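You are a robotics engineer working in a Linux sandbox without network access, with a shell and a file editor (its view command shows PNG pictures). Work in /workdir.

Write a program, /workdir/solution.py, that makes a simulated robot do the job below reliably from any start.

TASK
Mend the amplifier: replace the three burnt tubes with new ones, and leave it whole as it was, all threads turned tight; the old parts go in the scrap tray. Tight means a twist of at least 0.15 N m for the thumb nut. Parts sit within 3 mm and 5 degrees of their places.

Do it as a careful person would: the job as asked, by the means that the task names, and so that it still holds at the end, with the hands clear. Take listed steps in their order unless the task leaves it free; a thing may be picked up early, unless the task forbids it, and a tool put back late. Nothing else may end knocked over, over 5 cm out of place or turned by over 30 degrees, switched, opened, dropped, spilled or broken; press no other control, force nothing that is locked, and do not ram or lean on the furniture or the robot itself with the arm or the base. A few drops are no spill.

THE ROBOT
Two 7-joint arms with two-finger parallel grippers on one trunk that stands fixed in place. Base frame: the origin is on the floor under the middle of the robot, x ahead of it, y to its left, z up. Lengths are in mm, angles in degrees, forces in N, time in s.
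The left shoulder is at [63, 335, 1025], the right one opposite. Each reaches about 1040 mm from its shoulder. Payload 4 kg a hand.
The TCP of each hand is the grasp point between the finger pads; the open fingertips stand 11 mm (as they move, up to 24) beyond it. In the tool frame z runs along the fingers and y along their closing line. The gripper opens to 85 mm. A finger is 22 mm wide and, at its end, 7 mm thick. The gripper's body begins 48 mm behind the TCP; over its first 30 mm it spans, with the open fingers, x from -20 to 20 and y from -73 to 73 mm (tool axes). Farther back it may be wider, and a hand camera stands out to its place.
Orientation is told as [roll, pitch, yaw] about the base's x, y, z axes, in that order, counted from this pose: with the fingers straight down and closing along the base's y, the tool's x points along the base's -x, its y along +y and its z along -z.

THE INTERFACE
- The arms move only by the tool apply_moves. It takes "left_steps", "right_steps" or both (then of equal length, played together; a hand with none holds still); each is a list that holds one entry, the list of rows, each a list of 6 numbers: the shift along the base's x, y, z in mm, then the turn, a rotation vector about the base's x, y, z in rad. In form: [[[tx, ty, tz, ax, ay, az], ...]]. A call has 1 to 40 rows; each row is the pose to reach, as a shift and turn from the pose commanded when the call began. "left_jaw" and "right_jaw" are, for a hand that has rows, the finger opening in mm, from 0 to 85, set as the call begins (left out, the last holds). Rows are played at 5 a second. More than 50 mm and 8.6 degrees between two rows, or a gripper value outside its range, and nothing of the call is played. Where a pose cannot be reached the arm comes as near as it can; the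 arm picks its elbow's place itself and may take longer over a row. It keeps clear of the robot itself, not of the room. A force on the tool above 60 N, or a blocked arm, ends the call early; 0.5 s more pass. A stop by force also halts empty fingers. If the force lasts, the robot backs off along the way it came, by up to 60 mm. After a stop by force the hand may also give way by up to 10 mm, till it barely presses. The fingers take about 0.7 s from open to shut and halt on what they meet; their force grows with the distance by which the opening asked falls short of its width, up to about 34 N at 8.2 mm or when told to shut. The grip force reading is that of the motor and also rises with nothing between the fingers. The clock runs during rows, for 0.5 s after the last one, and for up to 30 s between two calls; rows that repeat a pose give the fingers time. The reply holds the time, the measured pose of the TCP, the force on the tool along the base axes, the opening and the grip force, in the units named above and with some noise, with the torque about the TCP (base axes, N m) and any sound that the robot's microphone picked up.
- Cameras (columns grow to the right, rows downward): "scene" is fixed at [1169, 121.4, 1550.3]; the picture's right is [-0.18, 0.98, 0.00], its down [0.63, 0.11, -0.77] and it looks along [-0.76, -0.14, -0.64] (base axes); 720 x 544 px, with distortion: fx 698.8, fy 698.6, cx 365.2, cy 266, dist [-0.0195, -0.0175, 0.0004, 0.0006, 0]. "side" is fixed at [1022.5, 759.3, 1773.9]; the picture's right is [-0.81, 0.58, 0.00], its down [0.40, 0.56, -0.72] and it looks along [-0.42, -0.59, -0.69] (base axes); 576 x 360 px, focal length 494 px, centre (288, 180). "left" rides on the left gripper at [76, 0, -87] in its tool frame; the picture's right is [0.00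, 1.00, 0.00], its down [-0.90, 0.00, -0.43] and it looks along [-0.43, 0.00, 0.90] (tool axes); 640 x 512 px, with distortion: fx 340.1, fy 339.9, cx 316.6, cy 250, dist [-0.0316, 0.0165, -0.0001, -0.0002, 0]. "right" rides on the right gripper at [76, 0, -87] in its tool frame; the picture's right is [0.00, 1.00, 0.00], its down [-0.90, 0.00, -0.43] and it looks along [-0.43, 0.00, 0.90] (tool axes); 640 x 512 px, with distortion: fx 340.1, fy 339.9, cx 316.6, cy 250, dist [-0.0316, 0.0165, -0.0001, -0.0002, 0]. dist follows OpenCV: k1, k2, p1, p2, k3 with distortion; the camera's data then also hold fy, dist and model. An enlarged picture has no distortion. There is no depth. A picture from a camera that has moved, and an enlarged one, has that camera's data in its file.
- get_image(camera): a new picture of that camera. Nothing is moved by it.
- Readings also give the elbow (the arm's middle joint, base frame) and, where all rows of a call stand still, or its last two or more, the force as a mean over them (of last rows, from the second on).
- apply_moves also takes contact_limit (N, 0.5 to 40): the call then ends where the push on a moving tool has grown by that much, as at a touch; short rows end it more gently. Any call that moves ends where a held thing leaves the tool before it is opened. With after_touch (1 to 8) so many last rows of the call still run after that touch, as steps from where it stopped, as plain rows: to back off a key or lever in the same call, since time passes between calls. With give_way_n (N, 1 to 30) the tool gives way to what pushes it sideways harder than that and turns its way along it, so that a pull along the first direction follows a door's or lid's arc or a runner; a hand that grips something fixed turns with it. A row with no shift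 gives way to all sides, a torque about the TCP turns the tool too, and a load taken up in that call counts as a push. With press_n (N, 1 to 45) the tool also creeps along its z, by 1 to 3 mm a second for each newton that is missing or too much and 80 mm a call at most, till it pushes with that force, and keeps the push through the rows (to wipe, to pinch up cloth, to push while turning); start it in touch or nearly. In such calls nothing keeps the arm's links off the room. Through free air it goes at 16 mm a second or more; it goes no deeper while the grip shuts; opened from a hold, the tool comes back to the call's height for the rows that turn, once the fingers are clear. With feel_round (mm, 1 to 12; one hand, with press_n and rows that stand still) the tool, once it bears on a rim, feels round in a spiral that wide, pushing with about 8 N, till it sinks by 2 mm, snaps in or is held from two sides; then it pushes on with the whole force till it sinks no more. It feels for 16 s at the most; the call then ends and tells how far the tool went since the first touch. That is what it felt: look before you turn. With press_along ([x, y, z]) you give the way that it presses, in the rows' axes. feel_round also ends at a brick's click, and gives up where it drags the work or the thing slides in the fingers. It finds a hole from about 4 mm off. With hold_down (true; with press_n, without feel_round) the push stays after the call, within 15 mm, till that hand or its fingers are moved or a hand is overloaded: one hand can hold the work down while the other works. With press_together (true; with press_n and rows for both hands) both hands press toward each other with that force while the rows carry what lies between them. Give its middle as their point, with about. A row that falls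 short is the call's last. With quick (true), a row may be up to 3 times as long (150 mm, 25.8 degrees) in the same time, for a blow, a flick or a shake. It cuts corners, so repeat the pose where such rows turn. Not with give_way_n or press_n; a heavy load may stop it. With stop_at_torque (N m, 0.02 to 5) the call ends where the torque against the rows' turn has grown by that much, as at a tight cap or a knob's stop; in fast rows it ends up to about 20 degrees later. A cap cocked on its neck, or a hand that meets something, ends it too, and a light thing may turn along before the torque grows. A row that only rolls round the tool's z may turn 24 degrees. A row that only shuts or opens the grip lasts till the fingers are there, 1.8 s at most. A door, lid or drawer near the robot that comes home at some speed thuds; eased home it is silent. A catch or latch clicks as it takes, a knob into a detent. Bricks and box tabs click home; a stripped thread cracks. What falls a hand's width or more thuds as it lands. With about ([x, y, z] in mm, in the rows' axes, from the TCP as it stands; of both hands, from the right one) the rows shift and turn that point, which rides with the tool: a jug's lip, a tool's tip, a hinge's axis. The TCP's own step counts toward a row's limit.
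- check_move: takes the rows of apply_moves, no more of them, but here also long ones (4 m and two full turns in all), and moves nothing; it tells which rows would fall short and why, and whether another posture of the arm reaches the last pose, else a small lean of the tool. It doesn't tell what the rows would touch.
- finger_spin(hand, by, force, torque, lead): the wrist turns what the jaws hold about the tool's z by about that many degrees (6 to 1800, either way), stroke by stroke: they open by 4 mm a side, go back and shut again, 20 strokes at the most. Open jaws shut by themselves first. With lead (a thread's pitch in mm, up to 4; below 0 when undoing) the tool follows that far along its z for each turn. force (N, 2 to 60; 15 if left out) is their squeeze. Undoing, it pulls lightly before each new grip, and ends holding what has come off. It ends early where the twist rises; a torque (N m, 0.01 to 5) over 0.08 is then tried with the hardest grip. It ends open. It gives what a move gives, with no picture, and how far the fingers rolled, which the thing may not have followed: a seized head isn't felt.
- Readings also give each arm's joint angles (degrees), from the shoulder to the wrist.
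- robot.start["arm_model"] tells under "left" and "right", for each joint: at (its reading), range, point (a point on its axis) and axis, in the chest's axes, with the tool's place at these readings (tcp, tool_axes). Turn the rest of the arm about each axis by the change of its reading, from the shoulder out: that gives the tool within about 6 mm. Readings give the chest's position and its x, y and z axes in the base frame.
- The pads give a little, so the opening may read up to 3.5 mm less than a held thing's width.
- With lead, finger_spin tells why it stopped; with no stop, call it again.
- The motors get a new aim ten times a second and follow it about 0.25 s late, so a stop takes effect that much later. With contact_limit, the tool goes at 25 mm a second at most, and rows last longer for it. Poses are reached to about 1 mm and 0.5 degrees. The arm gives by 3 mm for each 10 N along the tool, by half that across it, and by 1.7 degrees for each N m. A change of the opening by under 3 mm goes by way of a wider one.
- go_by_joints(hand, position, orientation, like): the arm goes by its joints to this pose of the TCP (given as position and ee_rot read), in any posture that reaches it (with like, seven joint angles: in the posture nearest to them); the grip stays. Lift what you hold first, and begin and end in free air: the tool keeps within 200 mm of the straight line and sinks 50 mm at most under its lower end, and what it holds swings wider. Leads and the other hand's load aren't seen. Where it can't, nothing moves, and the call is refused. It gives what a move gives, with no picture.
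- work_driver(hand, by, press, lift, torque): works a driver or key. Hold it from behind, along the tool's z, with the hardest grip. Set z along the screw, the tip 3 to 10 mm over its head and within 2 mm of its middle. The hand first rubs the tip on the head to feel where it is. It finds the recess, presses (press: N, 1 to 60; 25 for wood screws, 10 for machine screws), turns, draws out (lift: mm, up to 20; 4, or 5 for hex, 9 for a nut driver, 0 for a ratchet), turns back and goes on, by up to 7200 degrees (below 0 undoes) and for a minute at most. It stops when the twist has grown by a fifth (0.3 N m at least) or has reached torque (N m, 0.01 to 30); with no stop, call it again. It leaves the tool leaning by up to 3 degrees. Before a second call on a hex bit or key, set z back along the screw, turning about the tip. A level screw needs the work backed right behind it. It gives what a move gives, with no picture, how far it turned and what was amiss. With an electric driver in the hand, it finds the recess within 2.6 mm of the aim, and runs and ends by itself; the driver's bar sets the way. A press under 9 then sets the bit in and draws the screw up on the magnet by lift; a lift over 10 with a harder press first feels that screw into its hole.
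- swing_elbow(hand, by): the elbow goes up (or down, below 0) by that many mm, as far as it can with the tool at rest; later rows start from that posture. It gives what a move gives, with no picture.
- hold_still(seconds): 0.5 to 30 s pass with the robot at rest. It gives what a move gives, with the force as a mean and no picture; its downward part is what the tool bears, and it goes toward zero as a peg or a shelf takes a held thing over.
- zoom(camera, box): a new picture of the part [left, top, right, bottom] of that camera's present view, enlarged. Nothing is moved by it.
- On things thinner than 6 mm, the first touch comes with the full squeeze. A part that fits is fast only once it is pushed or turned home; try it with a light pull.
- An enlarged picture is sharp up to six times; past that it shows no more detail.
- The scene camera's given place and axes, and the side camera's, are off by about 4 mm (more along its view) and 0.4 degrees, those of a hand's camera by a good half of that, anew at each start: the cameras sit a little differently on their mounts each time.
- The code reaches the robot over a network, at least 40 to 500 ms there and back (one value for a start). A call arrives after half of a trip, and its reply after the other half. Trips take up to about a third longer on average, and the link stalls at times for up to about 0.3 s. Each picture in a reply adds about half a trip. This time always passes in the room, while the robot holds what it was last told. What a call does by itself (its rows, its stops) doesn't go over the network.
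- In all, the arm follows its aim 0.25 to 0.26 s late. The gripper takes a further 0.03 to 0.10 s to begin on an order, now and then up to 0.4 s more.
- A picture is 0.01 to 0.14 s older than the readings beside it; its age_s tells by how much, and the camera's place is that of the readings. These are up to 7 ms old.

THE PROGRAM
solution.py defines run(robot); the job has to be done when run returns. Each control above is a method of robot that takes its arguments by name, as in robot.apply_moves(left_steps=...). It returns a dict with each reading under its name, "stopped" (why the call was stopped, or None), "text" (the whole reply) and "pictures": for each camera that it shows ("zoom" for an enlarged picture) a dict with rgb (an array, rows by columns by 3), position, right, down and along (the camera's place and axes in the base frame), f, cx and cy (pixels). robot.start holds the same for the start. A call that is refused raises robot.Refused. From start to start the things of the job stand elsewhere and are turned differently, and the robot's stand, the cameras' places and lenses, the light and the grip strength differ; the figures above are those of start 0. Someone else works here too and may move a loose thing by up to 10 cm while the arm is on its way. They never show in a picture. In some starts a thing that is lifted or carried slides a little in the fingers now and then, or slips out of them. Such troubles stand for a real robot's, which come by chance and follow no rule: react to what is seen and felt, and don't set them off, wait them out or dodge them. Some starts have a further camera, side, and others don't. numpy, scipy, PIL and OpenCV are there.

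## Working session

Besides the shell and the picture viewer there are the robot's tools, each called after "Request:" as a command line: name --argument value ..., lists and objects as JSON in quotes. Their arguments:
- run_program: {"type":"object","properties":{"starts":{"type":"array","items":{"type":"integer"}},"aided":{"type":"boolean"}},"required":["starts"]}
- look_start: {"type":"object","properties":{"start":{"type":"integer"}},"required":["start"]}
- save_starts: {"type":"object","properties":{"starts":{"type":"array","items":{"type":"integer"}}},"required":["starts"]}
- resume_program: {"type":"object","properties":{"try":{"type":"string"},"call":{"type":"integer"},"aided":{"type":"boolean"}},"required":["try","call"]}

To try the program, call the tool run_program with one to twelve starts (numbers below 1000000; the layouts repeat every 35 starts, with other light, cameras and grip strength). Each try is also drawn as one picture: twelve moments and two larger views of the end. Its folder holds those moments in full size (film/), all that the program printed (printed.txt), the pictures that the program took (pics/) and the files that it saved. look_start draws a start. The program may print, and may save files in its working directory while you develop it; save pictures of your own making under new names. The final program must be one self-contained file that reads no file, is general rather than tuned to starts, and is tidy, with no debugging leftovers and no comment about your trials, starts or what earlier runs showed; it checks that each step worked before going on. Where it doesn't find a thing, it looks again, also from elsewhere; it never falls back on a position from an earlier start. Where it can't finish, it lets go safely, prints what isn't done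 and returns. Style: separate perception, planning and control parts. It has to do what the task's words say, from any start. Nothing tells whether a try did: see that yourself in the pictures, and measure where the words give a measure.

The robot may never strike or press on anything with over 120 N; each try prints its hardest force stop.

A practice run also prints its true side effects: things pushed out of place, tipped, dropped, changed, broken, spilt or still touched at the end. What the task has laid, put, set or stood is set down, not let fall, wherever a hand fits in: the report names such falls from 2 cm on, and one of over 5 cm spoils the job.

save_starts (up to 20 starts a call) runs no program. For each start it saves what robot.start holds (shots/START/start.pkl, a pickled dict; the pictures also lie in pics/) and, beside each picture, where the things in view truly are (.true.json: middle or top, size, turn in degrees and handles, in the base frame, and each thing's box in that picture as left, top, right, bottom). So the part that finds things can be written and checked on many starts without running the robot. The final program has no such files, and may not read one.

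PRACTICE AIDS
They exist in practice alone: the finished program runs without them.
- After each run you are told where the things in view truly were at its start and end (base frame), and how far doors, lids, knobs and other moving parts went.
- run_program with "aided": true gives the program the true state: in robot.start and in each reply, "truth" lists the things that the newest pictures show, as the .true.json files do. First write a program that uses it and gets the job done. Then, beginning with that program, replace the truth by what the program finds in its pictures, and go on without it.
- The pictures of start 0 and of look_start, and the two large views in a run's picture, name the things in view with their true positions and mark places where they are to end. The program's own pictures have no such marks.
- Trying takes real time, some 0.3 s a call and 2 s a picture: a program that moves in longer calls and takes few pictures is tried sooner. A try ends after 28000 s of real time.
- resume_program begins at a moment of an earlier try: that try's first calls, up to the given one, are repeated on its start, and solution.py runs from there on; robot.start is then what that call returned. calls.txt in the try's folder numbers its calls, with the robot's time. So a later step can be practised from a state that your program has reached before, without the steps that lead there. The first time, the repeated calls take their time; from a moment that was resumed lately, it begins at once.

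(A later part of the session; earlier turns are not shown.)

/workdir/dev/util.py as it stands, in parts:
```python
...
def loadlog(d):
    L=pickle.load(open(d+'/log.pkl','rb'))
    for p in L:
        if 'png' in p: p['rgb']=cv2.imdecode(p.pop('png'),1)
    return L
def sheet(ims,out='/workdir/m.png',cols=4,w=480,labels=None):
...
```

View /workdir/m.png

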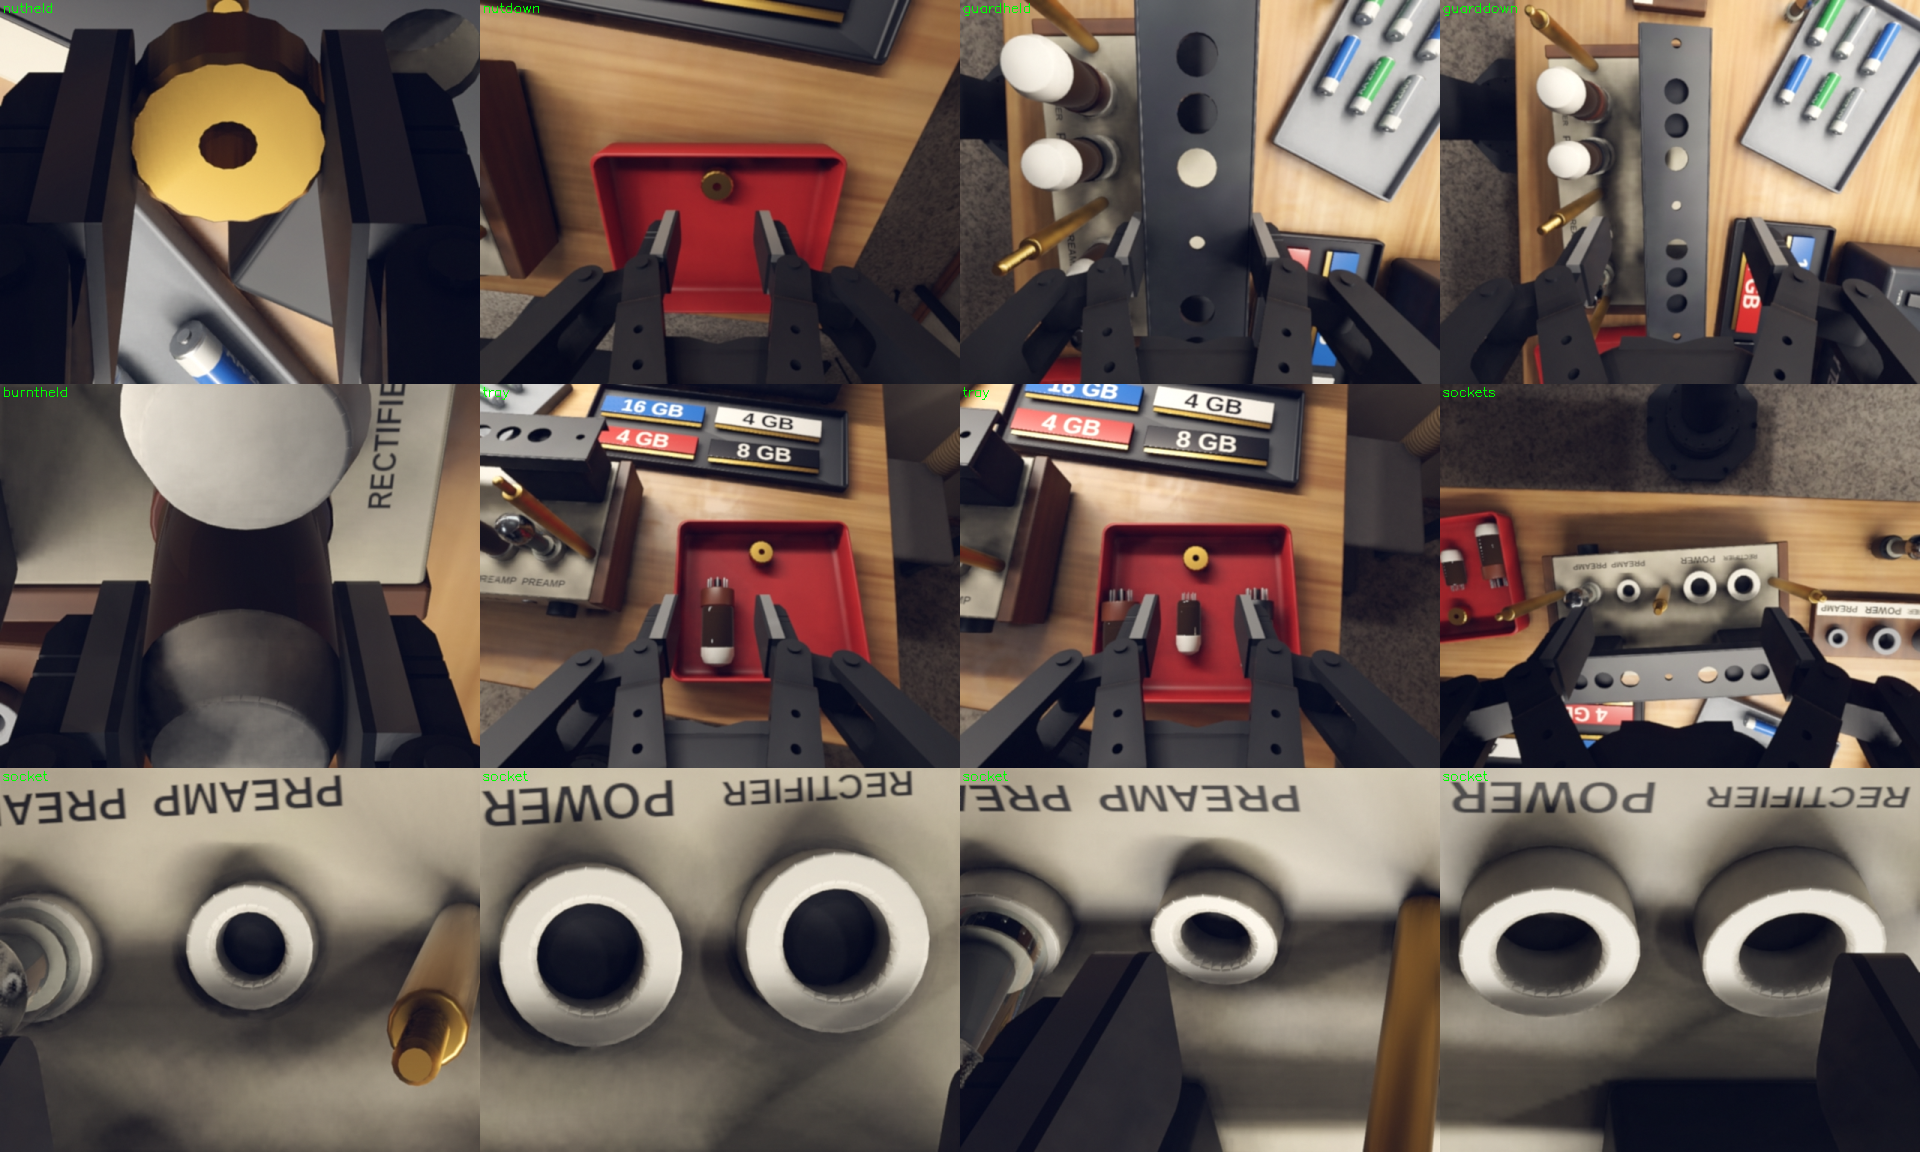

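```bash
cd /workdir && ls && ls src dev runs && cat src/00_head.py src/40_kin.py src/50_hand.py
```

```text
dev
m.png
m2.png
mont.py
pics
runs
shots
solution.py
src
start0
summ.py
dev:
aid.py
base.py
c1.py
c2.py
e1.py
e2.py
e3.py
e4.py
e5.py
k1.py
m1.py
m2.py
util.py

runs:
003_start0
004_start0
005_start0
006_start0
007_start0
008_start0
009_start1
009_start5
010_start1
010_start4
010_start9

src:
00_head.py
40_kin.py
50_hand.py
"""Mend a tube amplifier with a two-armed robot.

The thumb nut and the tube guard come off, the three burnt tubes go to the scrap tray, the new
tubes go into their sockets, and guard and nut go back on. Lengths are in mm, angles in degrees.

The file has five parts: geometry, the shapes of the parts, perception, planning and control.
"""
import cv2
import numpy as np
from scipy import ndimage, optimize
from scipy.spatial.transform import Rotation

# ======================================================================================
# Geometry
# ======================================================================================

UP = np.array([0.0, 0.0, 1.0])
TOOL_DOWN = np.diag([-1.0, 1.0, -1.0])


def unit(v):
    v = np.asarray(v, float)
    return v / np.maximum(np.linalg.norm(v, axis=-1, keepdims=True), 1e-12)


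def spin(axis, degrees):
    return Rotation.from_rotvec(unit(axis) * np.radians(degrees)).as_matrix()


def yawed(degrees):
    return spin(UP, degrees)


def heading(degrees):
    return np.array([np.cos(np.radians(degrees)), np.sin(np.radians(degrees)), 0.0])


def bearing(v):
    return float(np.degrees(np.arctan2(v[1], v[0])))


def wrapped(degrees):
    return (degrees + 180.0) % 360.0 - 180.0


def angle_between(a, b):
    return float(np.degrees(np.arccos(np.clip(unit(a) @ unit(b), -1.0, 1.0))))


def rotvec(rotation):
    return Rotation.from_matrix(rotation).as_rotvec()


def from_rotvec(v):
    return Rotation.from_rotvec(v).as_matrix()


def turn_onto(a, b):
    """The smallest rotation that takes direction a to direction b."""
    return spin(np.cross(a, b) + 1e-12, angle_between(a, b))


def tool_axes(yaw, lean=0.0):
    """Tool axes at this yaw. A positive lean points the fingers ahead and lowers the camera."""
    return yawed(yaw) @ spin([0, 1, 0], -lean) @ TOOL_DOWN


class Pose:
    """A place and a rotation; a @ b chains two poses."""

    def __init__(self, p, R=None):
        self.p = np.array(p, float)
        self.R = np.eye(3) if R is None else np.array(R, float)

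    def __matmul__(self, other):
        return Pose(self.p + self.R @ other.p, self.R @ other.R)

    def inverse(self):
        return Pose(-self.R.T @ self.p, self.R.T)

    def point(self, local):
        return np.asarray(local, float) @ self.R.T + self.p

    def local(self, point):
        return (np.asarray(point, float) - self.p) @ self.R

    def shifted(self, shift):
        return Pose(self.p + shift, self.R)

    def raised(self, height):
        return self.shifted(UP * height)

    def at_height(self, z):
        return self.raised(z - self.p[2])

    def toward(self, other, share):
        return Pose(self.p + (other.p - self.p) * share,
                    from_rotvec(rotvec(other.R @ self.R.T) * share) @ self.R)

    def gap(self, other):
        """Distance and angle to another pose."""
        return (float(np.linalg.norm(other.p - self.p)),
                float(np.degrees(np.linalg.norm(rotvec(other.R @ self.R.T)))))

    @property
    def axis(self):
        return self.R[:, 2]

    @property
    def yaw(self):
        return bearing(self.R[:, 0])


class Kinematics:
    """An arm as ball, hinge and ball joint, measured from the robot's own model of it."""

    ELBOW_SWINGS = (20.0, 35.0, 5.0, 50.0, 65.0)

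    def __init__(self, model, chest):
        axes, points = np.array(model["axis"], float), np.array(model["point"], float)
        self.limits = np.array(model["range"], float)
        self.shoulder = chest.point([points[0][0], points[0][1], points[1][2]])
        self.outward = np.sign(self.shoulder[1])
        self.upper = abs((points[3] - points[1]) @ axes[2])
        self.fore = abs((points[5] - points[3]) @ axes[4])
        self.hand = np.linalg.norm(np.array(model["tcp"]) - points[5])
        straighten, self.signs = np.eye(3), np.ones(7)
        for i, (axis, reading) in enumerate(zip(axes, model["at"])):
            self.signs[i] = np.sign((straighten @ axis)[1 if i % 2 else 2])
            straighten = straighten @ spin(axis, -reading)
        self.flange = straighten @ np.array(model["tool_axes"], float).T

    def wrist(self, pose):
        return pose.p - self.hand * pose.axis

    def slack(self, pose):
        """How much farther the wrist could go from the shoulder."""
        return self.upper + self.fore - np.linalg.norm(self.wrist(pose) - self.shoulder)

    def tool_rotation(self, joints):
        R = np.eye(3)
        for i, angle in enumerate(np.asarray(joints) * self.signs):
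            R = R @ spin([0, 1, 0] if i % 2 else UP, angle)
        return R @ self.flange

    def solve(self, pose, swing):
        """Joint angles with the elbow swung outward by this angle from its highest place."""
        line = self.wrist(pose) - self.shoulder
        span = min(np.linalg.norm(line), self.upper + self.fore - 0.5)
        line = unit(line)
        high = unit(UP - line * line[2])
        aside = np.cos(np.radians(swing)) * high + np.sin(np.radians(swing)) * self.outward * np.cross(high, line)
        along = (span ** 2 + self.upper ** 2 - self.fore ** 2) / (2 * span)
        elbow = along * line + np.sqrt(max(self.upper ** 2 - along ** 2, 0.0)) * aside
        upper, fore, hinge = unit(elbow), unit(span * line - elbow), np.cross(aside, line)
        first = np.column_stack([np.cross(hinge, upper), hinge, upper])
        last = np.column_stack([np.cross(hinge, fore), hinge, fore]).T @ pose.R @ self.flange.T
        angles = self._ball(first) + [angle_between(upper, fore)] + self._ball(last)
        return np.array(angles) * self.signs

    @staticmethod
    def _ball(R):
        return list(np.degrees([np.arctan2(R[1, 2], R[0, 2]), np.arccos(np.clip(R[2, 2], -1, 1)),
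                                np.arctan2(R[2, 1], -R[2, 0])]))

    def margin(self, joints):
        """Degrees that are left to the nearest joint limit, or to a straight wrist."""
        room = np.minimum(joints - self.limits[:, 0], self.limits[:, 1] - joints)
        return min(np.delete(room, 3).min(), self.limits[3, 1] - joints[3], abs(joints[5]) - 5.0)

    def posture(self, poses):
        """The elbow swing that suits all these poses best: (margin, joints at the first pose)."""
        best = None
        for rank, swing in enumerate(self.ELBOW_SWINGS):
            joints = [self.solve(pose, swing) for pose in poses]
            margin = min(self.margin(q) for q in joints)
            if best is None or min(margin, 25.0) - 2 * rank > best[0]:
                best = (min(margin, 25.0) - 2 * rank, margin, joints[0])
        return best[1], best[2]

    def comfort(self, poses):
        """Above zero where the arm can take all these poses; the larger, the easier."""
        slack = min(self.slack(pose) for pose in poses) - 8.0
        return slack if slack < 0 else min(slack / 2, self.posture(poses)[0] - 5.0)


# ======================================================================================
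# Control
# ======================================================================================

class Trouble(Exception):
    """A step did not work out; the message says what is wrong."""


class Hand:
    """One arm with its gripper and camera."""

    ROW_SECONDS = 0.2
    MAX_ROWS = 40

    def __init__(self, robot, name, readings):
        self.robot, self.name, self.readings = robot, name, readings
        start = robot.start
        chest = Pose(start["chest position"], np.array(start["chest axes"], float).T)
        self.arm = Kinematics(start["arm_model"][name], chest)
        self.mount = Pose([0, 0, 0])

    def call(self, control, **arguments):
        reply = getattr(self.robot, control)(**arguments)
        self.readings.update({k: v for k, v in reply.items() if k.startswith(("left_", "right_"))})
        return reply

    def reading(self, key):
        return np.array(self.readings[f"{self.name}_{key}"], float)

    @property
    def pose(self):
        turn = Rotation.from_euler("xyz", self.reading("ee_rot"), degrees=True).as_matrix()
        return Pose(self.reading("position"), turn @ TOOL_DOWN)

    @property
    def opening(self):
        return float(self.reading("opening"))

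    def force(self):
        """The force on the tool at rest, as a mean."""
        self.call("hold_still", seconds=0.5)
        return self.reading("ft_force")

    def play(self, rows, jaw=None, **options):
        options[f"{self.name}_steps"] = [[[float(v) for v in row] for row in rows]]
        if jaw is not None:
            options[f"{self.name}_jaw"] = float(np.clip(jaw, 0, 85))
        return self.call("apply_moves", **options)

    def set_jaw(self, jaw):
        self.play([np.zeros(6)] * 2, jaw)
        return self.opening

    @staticmethod
    def rows_to(origin, poses):
        return [np.r_[pose.p - origin.p, rotvec(pose.R @ origin.R.T)] for pose in poses]

    def sample(self, waypoints, speed, turn_speed):
        """Poses, one a row, along straight pieces through the waypoints; the ends are eased."""
        points = [self.pose] + list(waypoints)
        times = [0.0]
            distance, angle = a.gap(b)
            times.append(times[-1] + max(distance / speed, angle / turn_speed, 1e-6))
        full = int(np.ceil(times[-1] / self.ROW_SECONDS))
        steps = np.array([0.5] + [1.0] * (full - 1) + [0.5, 0.2]) if full > 1 else np.array([0.7, 0.3])
        poses = []
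        for t in np.cumsum(steps) / steps.sum() * times[-1]:
            i = min(int(np.searchsorted(times, t)), len(times) - 1)
            poses.append(points[i - 1].toward(points[i], (t - times[i - 1]) / (times[i] - times[i - 1])))
        return poses

    def glide(self, *waypoints, jaw=None, speed=150.0, turn_speed=38.0, **options):
        """Go through the waypoints. Returns why the move was stopped, or None."""
        poses = self.sample(waypoints, speed, turn_speed)
        origin = self.pose
        while poses:
            count = 1
            while count < min(len(poses), self.MAX_ROWS) and origin.gap(poses[count])[1] < 170.0:
                count += 1
            part, poses = poses[:count], poses[count:]
            stopped = self.play(self.rows_to(origin, part), jaw, **options)["stopped"]
            if stopped:
                return stopped
            origin, jaw = self.pose, None
            if poses and np.any(np.array(origin.gap(part[-1])) > (15.0, 4.0)):
                return "the arm fell short"
            origin = part[-1]
        return None

    def settle(self, pose, within=0.35, tries=3):
        """Take out what is left of the distance to a pose."""
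        for _ in range(tries):
            distance, angle = self.pose.gap(pose)
            if distance < within and angle < within:
                break
            self.glide(pose, speed=60.0)
        return self.pose.gap(pose)[0]

    def jump(self, pose, also=()):
        """Go by the joints, through free air, in a posture that suits the poses to come too."""
        like = self.arm.posture([pose, *also])[1]
        angles = Rotation.from_matrix(pose.R @ TOOL_DOWN).as_euler("xyz", degrees=True)
        self.call("go_by_joints", hand=self.name, position=[float(v) for v in pose.p],
                  orientation=[float(v) for v in angles], like=[float(v) for v in like])

    def winding(self, start, goal):
        """Waypoints on a straight line that turn the way round that the wrist's range allows."""
        roll_from = self.arm.posture([start])[1][6]
        roll_from += 360.0 * round((self.reading("joint angles")[6] - roll_from) / 360.0) * (self.pose.gap(start)[1] < 45)
        q0, q1 = self.arm.posture([start])[1], self.arm.posture([goal])[1]
        q0[6] = roll_from
        swing = turn_onto(start.axis, goal.axis)
        roll = np.degrees(rotvec(goal.R @ (swing @ start.R).T) @ goal.axis)
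        expected, R = 0.0, start.R
        for share in np.linspace(0.125, 1.0, 8):
            following = self.arm.tool_rotation(q0 + (q1 - q0) * share)
            expected += np.degrees(rotvec(following @ R.T) @ following[:, 2])
            R = following
        roll += 360.0 * round((expected - roll) / 360.0)
        count = max(1, int(np.ceil(abs(roll) / 45.0)))
        return [Pose(start.p + (goal.p - start.p) * s, from_rotvec(rotvec(swing) * s) @ start.R @ yawed(roll * s))
                for s in np.arange(1, count + 1) / count]
```

```bash
cd /workdir && cat dev/aid.py dev/c2.py dev/util.py summ.py mont.py
```

```text
import pickle,time
np.set_printoptions(precision=1,suppress=True)
LOG=[]
def snap(H,tag,box=None):
    r=H.call('get_image',camera=H.name) if box is None else H.call('zoom',camera=H.name,box=[float(b) for b in box])
    pic=dict(list(r['pictures'].values())[0]); 
    pic.update(tag=tag,hand=H.name,tcp=H.pose.p,R=H.pose.R,opening=H.opening,truth=r.get('truth'),joints=H.reading('joint angles'))
    LOG.append(pic); return pic
def dump():
    for p in LOG:
        if 'rgb' in p: p['png']=cv2.imencode('.png',p.pop('rgb'))[1]
    pickle.dump(LOG,open('log.pkl','wb'))
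def show(H,tag=''):
    print(tag,H.name,H.reading('position'),H.reading('ee_rot'),'F',H.reading('ft_force'),'T',list(H.readings[H.name+'_ft_torque']),'op',H.opening,'q',H.reading('joint angles').round())
def cam_pose(cam,yaw,lean):
    R=tool_axes(yaw,lean); return Pose(np.array(cam,float)-R@[76,0,-87],R)
def pix(H,P):
    l=H.pose.local(P)-[76,0,-87]; z=l@[-0.431,0,0.9024]
    return np.array([316.6+340*l[1]/z,250+340*(l@[-0.9024,0,-0.431])/z]),z
def box_at(H,P,size):
    c,z=pix(H,P); h=max(43,340*size/z/2); w=h*1.25
    c=np.clip(c,[w,h],[640-w,512-h])
    return [c[0]-w,c[1]-h,c[0]+w,c[1]+h]
def look_pose(target,dist,yaw,elev):
    R=tool_axes(yaw,64.5-elev-8); d=yawed(yaw)@[np.cos(np.radians(elev)),0,-np.sin(np.radians(elev))]
    return Pose(np.array(target)-d*dist-R@[76,0,-87],R)
def go(H,P,**k):
    return H.glide(*H.winding(H.pose,P),**k)
def known(name):
    out={}
    for p in LOG:
        for t in p['truth'] or []:
            if t['name']==name: out[t['size'][0],t['centre'][2]>870]=t
    return out
def txt(r): return [l for l in r['text'].split('\n') if not l.startswith(('left','right','chest','time_s'))]
def tru(pic,*names):
    return [(t['name'],t['centre'],t['yaw'],t['tilt']) for t in pic['truth'] if t['name'] in names]
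def grasp_at(point,R,depth):
    return Pose(np.array(point)-R[:,2]*depth,R)
def move(H,P,z=1010):
    a=H.pose; a=a.at_height(max(z,a.p[2])); b=P.at_height(max(z,P.p[2]))
    return H.glide(a,*H.winding(a,b),P)
def run(robot):
    rd=dict(robot.start); L=Hand(robot,'left',rd); R=Hand(robot,'right',rd)
    try:
        L.glide(L.pose.at_height(1170)); L.jump(Pose([350,450,1150],tool_axes(60)))
        R.glide(R.pose.at_height(1170))
        R.jump(cam_pose([400,-200,1230],-10,5)); snap(R,'over')
        print(robot.get_image(camera='right').keys())
        a=list(known('headphone amplifier').values())[0]
        A=Pose(np.r_[list(known('thumb nut').values())[0]['centre'][:2],800],yawed(a['yaw']+90)); ay=a['yaw']+90
        t=list(known('scrap tray').values())[0]; ty=t['yaw']+90;T=Pose(np.r_[t['centre'][:2],804],yawed(ty))
        P=Pose(A.point([0,0,170]),tool_axes(ay-150))
        R.jump(P.raised(40));R.set_jaw(45);snap(R,'nut',box_at(R,A.point([0,0,150]),70));R.glide(P,contact_limit=6);R.settle(P);show(R)
        for i in range(3):
            r=R.call('finger_spin',hand='right',by=-1800,force=20,lead=-1.0);print(txt(r),r['time_s']);show(R)
            if r['stopped']: break
        R.glide(R.pose.raised(22),speed=40);snap(R,'nutheld',[250,270,390,382])
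        P=Pose(T.point([48,0,26]),tool_axes(ty-180))
        move(R,P.raised(12),995);snap(R,'nutheld',[250,270,390,382]);print(R.glide(P.raised(-5),contact_limit=3));show(R,'nut down')
        R.set_jaw(40);R.glide(R.pose.raised(60));print(tru(snap(R,'nutdown'),'thumb nut'))
        G=grasp_at(A.point([0,0,138]),tool_axes(ay-90,-15),10)
        move(R,G.raised(50));R.set_jaw(70);snap(R,'guard');R.glide(G,contact_limit=6);R.settle(G);R.set_jaw(0);show(R,'guard');snap(R,'guardheld')
        print(R.glide(G.raised(42),contact_limit=6));G2=G.shifted(A.R@[75,0,0])
        print(R.glide(G.raised(42).shifted(A.R@[45,0,0]),G2.raised(-10),contact_limit=6));print(tru(snap(R,'guardheld'),'tube guard'))
        R.settle(G2.raised(-20));print(R.glide(G2.raised(-60),contact_limit=3));show(R,'guard down');R.set_jaw(70);R.glide(R.pose.raised(70));print(tru(snap(R,'guarddown'),'tube guard'))
        for u,top,lane,tilt in [(82,131,45,55),(36,127,-45,55),(-40,105,0,50)]:
            G=grasp_at(A.point([0,u,top-16]),tool_axes(ay+90,12),11)
            R.set_jaw(44);move(R,G.raised(40),990);snap(R,'burnt');print(R.glide(G,contact_limit=6));R.settle(G);R.set_jaw(0);show(R,'tube');snap(R,'burntheld',[226,205,406,349])
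            held=G.inverse()@Pose(A.point([0,u,52.5]))
            R.glide(G.raised(20),speed=20);show(R,'pulled')
            R.glide(G.raised(20).shifted(A.R@[-70,0,0]),speed=80)
            D=Pose(T.point([15,lane,9]),yawed(ty+180)@spin([0,1,0],tilt)@yawed(-(ay+90)))@held.inverse()
            print('comfort',R.arm.comfort([D]))
            move(R,D.raised(30),950);snap(R,'burntheld',[226,205,406,349]);print(R.glide(D.raised(-8),contact_limit=3));show(R,'laid');print(R.pose.p-D.p)
            R.set_jaw(40);R.glide(R.pose.raised(80));print(tru(snap(R,'tray'),'burnt tube','thumb nut'))
        R.set_jaw(85)
        for y,e,d in [(ay,80,200),(ay,45,200)]:
            move(R,look_pose(A.point([0,20,60]),d,y,e));snap(R,'sockets')
            for u in(-40,59): snap(R,'socket',box_at(R,A.point([0,u,60]),70))
        R.glide(R.pose.raised(60));R.jump(Pose([380,-420,1130],tool_axes(-60)))
    finally: dump()
import numpy as np, cv2, json, glob
def load(f):
    f=f.replace('.png','').replace('.json','')
    c=json.load(open(f+'.json')); c={k:(np.array(v) if isinstance(v,list) else v) for k,v in c.items()}
    c['rgb']=cv2.imread(f+'.png')[:,:,::-1].copy(); return c
def proj(c,P):
    P=np.asarray(P,float)-c['position']; z=P@c['along']; x=P@c['right']/z; y=P@c['down']/z
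    if 'dist' in c:
        k1,k2,p1,p2,k3=c['dist']; r=x*x+y*y; g=1+k1*r+k2*r*r
        x,y=x*g+2*p1*x*y+p2*(r+2*x*x),y*g+p1*(r+2*y*y)+2*p2*x*y
    return np.stack([c['cx']+c['f']*x,c['cy']+c.get('fy',c['f'])*y],-1)
def ortho(c,o,ex,ey,xr,yr,res):
    X,Y=np.meshgrid(np.arange(*xr,res),np.arange(*yr,res))
    uv=proj(c,np.array(o)+X[...,None]*np.array(ex)+Y[...,None]*np.array(ey)).astype(np.float32)
    return cv2.remap(c['rgb'],uv[...,0],uv[...,1],cv2.INTER_LINEAR)
def grid(im,xr,yr,res,step=20):
    im=im.copy()
    for x in range(int(np.ceil(xr[0]/step))*step,xr[1],step):
        u=int((x-xr[0])/res); cv2.line(im,(u,0),(u,8),(0,255,0)); cv2.putText(im,str(x),(u-8,20),0,0.35,(0,255,0))
        for y in range(int(np.ceil(yr[0]/step))*step,yr[1],step): cv2.circle(im,(u,int((y-yr[0])/res)),1,(0,255,0),-1)
    for y in range(int(np.ceil(yr[0]/step))*step,yr[1],step):
        v=int((y-yr[0])/res); cv2.putText(im,str(y),(2,v+3),0,0.35,(0,255,0))
    return im
def save(f,im): cv2.imwrite(f,im[:,:,::-1] if im.ndim==3 else im)
import pickle
def loadlog(d):
    L=pickle.load(open(d+'/log.pkl','rb'))
    for p in L:
        if 'png' in p: p['rgb']=cv2.imdecode(p.pop('png'),1)
    return L
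def sheet(ims,out='/workdir/m.png',cols=4,w=480,labels=None):
    o=[]
    for i,im in enumerate(ims):
        h=int(round(im.shape[0]*w/im.shape[1])); im=cv2.resize(np.ascontiguousarray(im),(w,h),interpolation=cv2.INTER_AREA if w<im.shape[1] else cv2.INTER_CUBIC)
        if im.ndim==2: im=np.dstack([im]*3)
        cv2.putText(im,str(labels[i] if labels else i),(2,12),0,0.45,(0,255,0),1); o.append(im)
    H=max(i.shape[0] for i in o); o=[np.pad(i,((0,H-i.shape[0]),(0,0),(0,0))) for i in o]
    while len(o)%cols: o.append(np.zeros_like(o[0]))
    save(out,np.vstack([np.hstack(o[i:i+cols]) for i in range(0,len(o),cols)]))
import json,glob,pickle,sys
def things(s):
    th={}
    for f in glob.glob(f'shots/{s}/pics/*.true.json'):
        for t in json.load(open(f))['things']:
            if 'centre' in t: th[(t['name'],tuple(t['centre']))]=t
    return list(th.values())
if __name__=='__main__':
  for s in range(40):
    th=things(s)
    o=f'{s}: '
    for t in sorted(th,key=lambda t:(t['name'],t['size'][0])):
        c=[int(v) for v in t['centre']]
        if t['name']=='headphone amplifier': o+=f"A({c[0]},{c[1]},{t['yaw']:.0f}) "
        if t['name']=='scrap tray': o+=f"S({c[0]},{c[1]}) "
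        if t['name']=='tube holder': o+=f"H({c[0]},{c[1]},{t['yaw']:.0f}) "
        if t['name']=='tube' and c[2]<870: o+=f"t{t['size'][0]:.0f}({c[0]},{c[1]},{c[2]}{' L'+str(t['tilt']) if t['tilt'] else ''}) "
    print(o)
import sys,cv2,numpy as np
def mont(files,out,cols=3,w=640,crop=None):
    ims=[]
    for f in files:
        im=cv2.imread(f) if isinstance(f,str) else f
        if crop: im=im[crop[1]:crop[3],crop[0]:crop[2]]
        h=int(round(im.shape[0]*w/im.shape[1])); im=cv2.resize(im,(w,h),interpolation=cv2.INTER_AREA if w<im.shape[1] else cv2.INTER_CUBIC)
        if isinstance(f,str): cv2.putText(im,f[-34:],(2,12),0,0.4,(0,255,0),1)
        ims.append(im)
    H=max(i.shape[0] for i in ims)
    ims=[np.pad(i,((0,H-i.shape[0]),(0,0),(0,0))) for i in ims]
    while len(ims)%cols: ims.append(np.zeros_like(ims[0]))
    cv2.imwrite(out,np.vstack([np.hstack(ims[i:i+cols]) for i in range(0,len(ims),cols)]))
if __name__=='__main__':
    mont(sys.argv[4:],sys.argv[1],int(sys.argv[2]),int(sys.argv[3]))
```

```bash
cd /workdir && cat runs/010_start1/printed.txt | cut -c1-330; ls runs/010_start1 runs/010_start1/film; cat runs/010_start1/calls.txt | cut -c1-150 | head -120
```

```text
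dict_keys(['stopped', 'text', 'taken', 'truth', 'pictures'])
 right [563.4 -14.5 970.2] [  -0.2   -0.2 -149.8] F [0.1 0.9 0.3] T [0.0, -0.04, 0.0] op 45.2 q [ 21.  45. -25.  56.  17.  82. -12.]
['fingers rolled: -910.0', 'strokes: 6'] 100.4
 right [564.1 -14.7 972.6] [ 0.   0.  39.5] F [0.6 0.6 0.5] T [-0.03, 0.01, -0.01] op 35.5 q [ 14.  50. -48.  56.  34.  86. 168.]
['fingers rolled: -710.0', 'strokes: 5'] 167.6
 right [564.2 -14.4 975.2] [-0.6 -0.2 29.2] F [ 0.3  0.7 -0.1] T [0.0, 0.0, -0.01] op 35.5 q [ 15.  48. -42.  56.  31.  85. 160.]
['fingers rolled: -540.0', 'strokes: 4', 'stopped: it has come off its thread and is still held'] 217.4
 right [563.8 -15.  982. ] [-0.3 -0.1 29. ] F [ 0.1  0.4 -0.9] T [-0.07, -0.01, 0.0] op 23.4 q [ 16.  48. -42.  55.  30.  86. 160.]
stopped in row 2 (right hand): the force on the tool changed by as much as was asked; the commanded pose now lies on the row's line, as far along as the tool got
nut down right [ 628.4 -267.2  830.7] [  0.    0.  172.8] F [0.  0.8 0. ] T [0.04, 0.0, -0.01] op 23.4 q [  8.  47.   4.  76.  -4.  57. -11.]
[('thumb nut', [628.0, -267.0, 811.0], 59.0, 0)]
guard right [564.2 -16.9 947.5] [  0.1  15.4 -89.7] F [0.5 0.6 0.5] T [0.06, -0.02, -0.02] op 52.0 q [ 12.  40. -24.  72.   2.  63.  60.]
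None
None
[('tube guard', [638.0, -15.0, 927.0], -91.0, 1)]
stopped in row 2 (right hand): the force on the tool changed by as much as was asked; the commanded pose now lies on the row's line, as far along as the tool got
guard down right [639.4 -15.8 911.6] [  0.2  15.3 -90.2] F [-0.4 -0.2 -0.2] T [0.07, 0.01, 0.02] op 52.0 q [ 13.  52. -22.  56.   4.  68.  63.]
[('tube guard', [640.0, -13.0, 898.0], -91.0, 11)]
None
tube right [564.2  65.5 926.2] [ -0.1 -11.6  90.1] F [ 1.   0.6 -0.6] T [-0.02, -0.07, 0.0] op 29.0 q [  40.   46.   15.   61.  -22.   69. -113.]
pulled right [562.8  65.  946.2] [  0.3 -11.9  90. ] F [ 0.3  0.1 -0.4] T [0.0, 0.04, 0.01] op 29.0 q [  40.   45.   15.   59.  -22.   72. -114.]
comfort 8.115071067496558
stopped in row 2 (right hand): the force on the tool changed by as much as was asked; the commanded pose now lies on the row's line, as far along as the tool got
laid right [ 543.2 -211.3  872.4] [ -0.1  43.  173.2] F [-0.3 -0.4  0.5] T [-0.04, -0.02, 0.03] op 27.9 q [ 71.  43.  64. 133.  43. -22. -81.]
[ 0.1 -0.3 15.5]
[('thumb nut', [628.0, -267.0, 811.0], 59.0, 0), ('burnt tube', [543.0, -209.0, 831.0], -31.0, 62), ('burnt tube', [564.0, 21.0, 890.0], -90.0, 0), ('burnt tube', [565.0, -55.0, 878.0], -89.0, 0)]
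None
tube right [564.4  20.  922. ] [ -0.1 -12.3  89.8] F [ 1.3  1.  -0.1] T [-0.02, -0.03, -0.01] op 26.8 q [  39.   43.   18.   69.  -26.   66. -106.]
pulled right [563.7  20.1 941.4] [  0.  -12.3  89.8] F [-0.3  0.2  0. ] T [0.0, -0.01, 0.0] op 26.8 q [  39.   42.   19.   67.  -25.   69. -107.]
comfort 1.2250798254230233
stopped in row 4 (right hand): the force on the tool changed by as much as was asked; the commanded pose now lies on the row's line, as far along as the tool got
laid right [ 536.7 -301.4  851. ] [ -0.2  43.4 172.8] F [ 0.3 -0.6  0.6] T [-0.01, -0.1, -0.03] op 26.8 q [ 50.  41.  55. 140.  30. -36. -55.]
[ 1.3 -0.7 -3.6]
[('thumb nut', [628.0, -267.0, 811.0], 59.0, 0), ('burnt tube', [543.0, -209.0, 831.0], -31.0, 62), ('burnt tube', [554.0, -304.0, 819.0], -132.0, 92), ('burnt tube', [565.0, -55.0, 878.0], -89.0, 0)]
None
tube right [564.4 -56.8 899.4] [  0.2 -11.8  90.1] F [-0.1 -0.3  0.5] T [-0.01, 0.03, 0.03] op 20.5 q [ 36.  41.  24.  79. -31.  63. -93.]
pulled right [564.6 -55.8 920. ] [  0.2 -11.8  90.1] F [ 0.3 -0.2 -0.2] T [0.02, 0.01, 0.0] op 20.5 q [ 36.  40.  25.  77. -30.  66. -95.]
comfort 11.347471686647253
stopped in row 4 (right hand): the force on the tool changed by as much as was asked; the commanded pose now lies on the row's line, as far along as the tool got
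laid right [ 561.8 -259.7  840.2] [ -0.1  38.  173. ] F [0.1 0.3 1.2] T [0.03, -0.09, -0.01] op 20.5 q [ 43.  36.  37. 130.  19. -17. -46.]
[ 0.4 -1.1 -4.9]
[('thumb nut', [628.0, -267.0, 811.0], 59.0, 0), ('burnt tube', [543.0, -209.0, 831.0], -31.0, 62), ('burnt tube', [553.0, -314.0, 819.0], -101.0, 92), ('burnt tube', [569.0, -253.0, 815.0], 83.0, 90)]
runs/010_start1:
calls.txt
film
film.png
log.pkl
pics
printed.txt
solution.py

runs/010_start1/film:
00_0s.png
01_7s.png
02_24s.png
03_100s.png
04_217s.png
05_229s.png
06_255s.png
07_270s.png
08_301s.png
09_317s.png
10_356s.png
11_362s.png
1 1.5 s apply_moves
2 7.0 s go_by_joints
3 8.4 s apply_moves
4 9.9 s go_by_joints
5 10.0 s get_image
6 10.1 s get_image
7 18.6 s go_by_joints
8 20.0 s apply_moves
9 20.1 s zoom
10 22.4 s apply_moves
11 23.4 s apply_moves
12 24.4 s apply_moves
13 25.4 s apply_moves
14 100.4 s finger_spin
15 167.6 s finger_spin
16 217.4 s finger_spin
17 219.0 s apply_moves
18 219.1 s zoom
19 224.4 s apply_moves
20 227.6 s apply_moves
21 227.7 s zoom
22 229.2 s apply_moves
23 230.4 s apply_moves
24 231.8 s apply_moves
25 231.9 s get_image
26 236.6 s apply_moves
27 238.1 s apply_moves
28 238.2 s get_image
29 240.8 s apply_moves
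30 241.8 s apply_moves
31 242.8 s apply_moves
32 243.8 s apply_moves
33 245.6 s apply_moves
34 245.7 s get_image
35 248.1 s apply_moves
36 252.8 s apply_moves
37 252.9 s get_image
38 254.0 s apply_moves
39 255.0 s apply_moves
40 256.0 s apply_moves
41 257.6 s apply_moves
42 258.9 s apply_moves
43 260.5 s apply_moves
44 260.6 s get_image
45 262.1 s apply_moves
46 268.1 s apply_moves
47 269.5 s apply_moves
48 269.6 s get_image
49 271.9 s apply_moves
50 273.7 s apply_moves
51 274.7 s apply_moves
52 275.7 s apply_moves
53 277.0 s apply_moves
54 277.1 s zoom
55 279.2 s apply_moves
56 281.2 s apply_moves
57 285.5 s apply_moves
58 285.6 s zoom
59 287.2 s apply_moves
60 288.4 s apply_moves
61 290.1 s apply_moves
62 290.1 s get_image
63 291.2 s apply_moves
64 295.6 s apply_moves
65 295.7 s get_image
66 298.0 s apply_moves
67 299.0 s apply_moves
68 300.0 s apply_moves
69 301.0 s apply_moves
70 302.2 s apply_moves
71 302.3 s zoom
72 304.4 s apply_moves
73 306.4 s apply_moves
74 310.6 s apply_moves
75 310.7 s zoom
76 313.2 s apply_moves
77 314.4 s apply_moves
78 316.0 s apply_moves
79 316.1 s get_image
80 317.2 s apply_moves
81 321.7 s apply_moves
82 321.8 s get_image
83 324.0 s apply_moves
84 325.0 s apply_moves
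85 326.1 s apply_moves
86 327.1 s apply_moves
87 328.5 s apply_moves
88 328.6 s zoom
89 330.8 s apply_moves
90 332.9 s apply_moves
91 337.3 s apply_moves
92 337.4 s zoom
93 339.8 s apply_moves
94 341.0 s apply_moves
95 342.6 s apply_moves
96 342.7 s get_image
97 344.2 s apply_moves
98 350.3 s apply_moves
99 351.5 s apply_moves
100 351.7 s get_image
101 351.9 s zoom
102 352.0 s zoom
103 354.6 s apply_moves
104 354.7 s get_image
105 354.8 s zoom
106 355.0 s zoom
107 356.5 s apply_moves
108 362.0 s go_by_joints
```

View /workdir/start0/pics/000_scene.png

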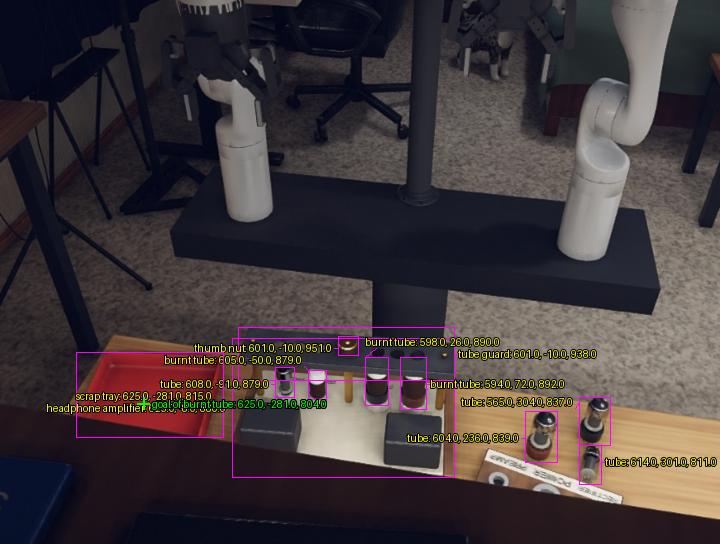

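```bash
cd /workdir && python3 -c "
import sys; sys.path.insert(0,'dev')
from util import *
L=loadlog('runs/010_start1')
for i,p in enumerate(L):
    print(i,p['tag'],[(t['name'],t['centre'],t['tilt']) for t in p['truth'] or [] if t['name']=='tube' and t['centre'][1]<-50])
sheet([p['rgb'] for p in L],cols=5,w=384,labels=[str(i)+p['tag'] for i,p in enumerate(L)])
"
```

```text
0 over [('tube', [564.0, -96.0, 879.0], 0)]
1 nut [('tube', [564.0, -96.0, 879.0], 0)]
2 nutheld [('tube', [564.0, -97.0, 879.0], 0)]
3 nutheld [('tube', [564.0, -97.0, 879.0], 0)]
4 nutdown [('tube', [564.0, -97.0, 879.0], 0)]
5 guard [('tube', [564.0, -97.0, 879.0], 0)]
6 guardheld [('tube', [564.0, -97.0, 879.0], 0)]
7 guardheld [('tube', [564.0, -97.0, 879.0], 0)]
8 guarddown [('tube', [564.0, -97.0, 879.0], 0)]
9 burnt [('tube', [564.0, -97.0, 879.0], 0)]
10 burntheld [('tube', [564.0, -97.0, 879.0], 0)]
11 burntheld [('tube', [589.0, -120.0, 863.0], 96)]
12 tray [('tube', [589.0, -120.0, 863.0], 96)]
13 burnt [('tube', [589.0, -120.0, 863.0], 96)]
14 burntheld [('tube', [589.0, -120.0, 863.0], 96)]
15 burntheld [('tube', [589.0, -120.0, 863.0], 96)]
16 tray [('tube', [589.0, -120.0, 863.0], 96)]
17 burnt [('tube', [589.0, -120.0, 863.0], 96)]
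18 burntheld [('tube', [589.0, -120.0, 863.0], 96)]
19 burntheld [('tube', [589.0, -120.0, 863.0], 96)]
20 tray [('tube', [589.0, -120.0, 863.0], 96)]
21 sockets [('tube', [589.0, -120.0, 863.0], 96)]
22 socket [('tube', [589.0, -120.0, 863.0], 96)]
23 socket [('tube', [589.0, -120.0, 863.0], 96)]
24 sockets [('tube', [589.0, -120.0, 863.0], 96)]
25 socket [('tube', [589.0, -120.0, 863.0], 96)]
26 socket [('tube', [589.0, -120.0, 863.0], 96)]
```

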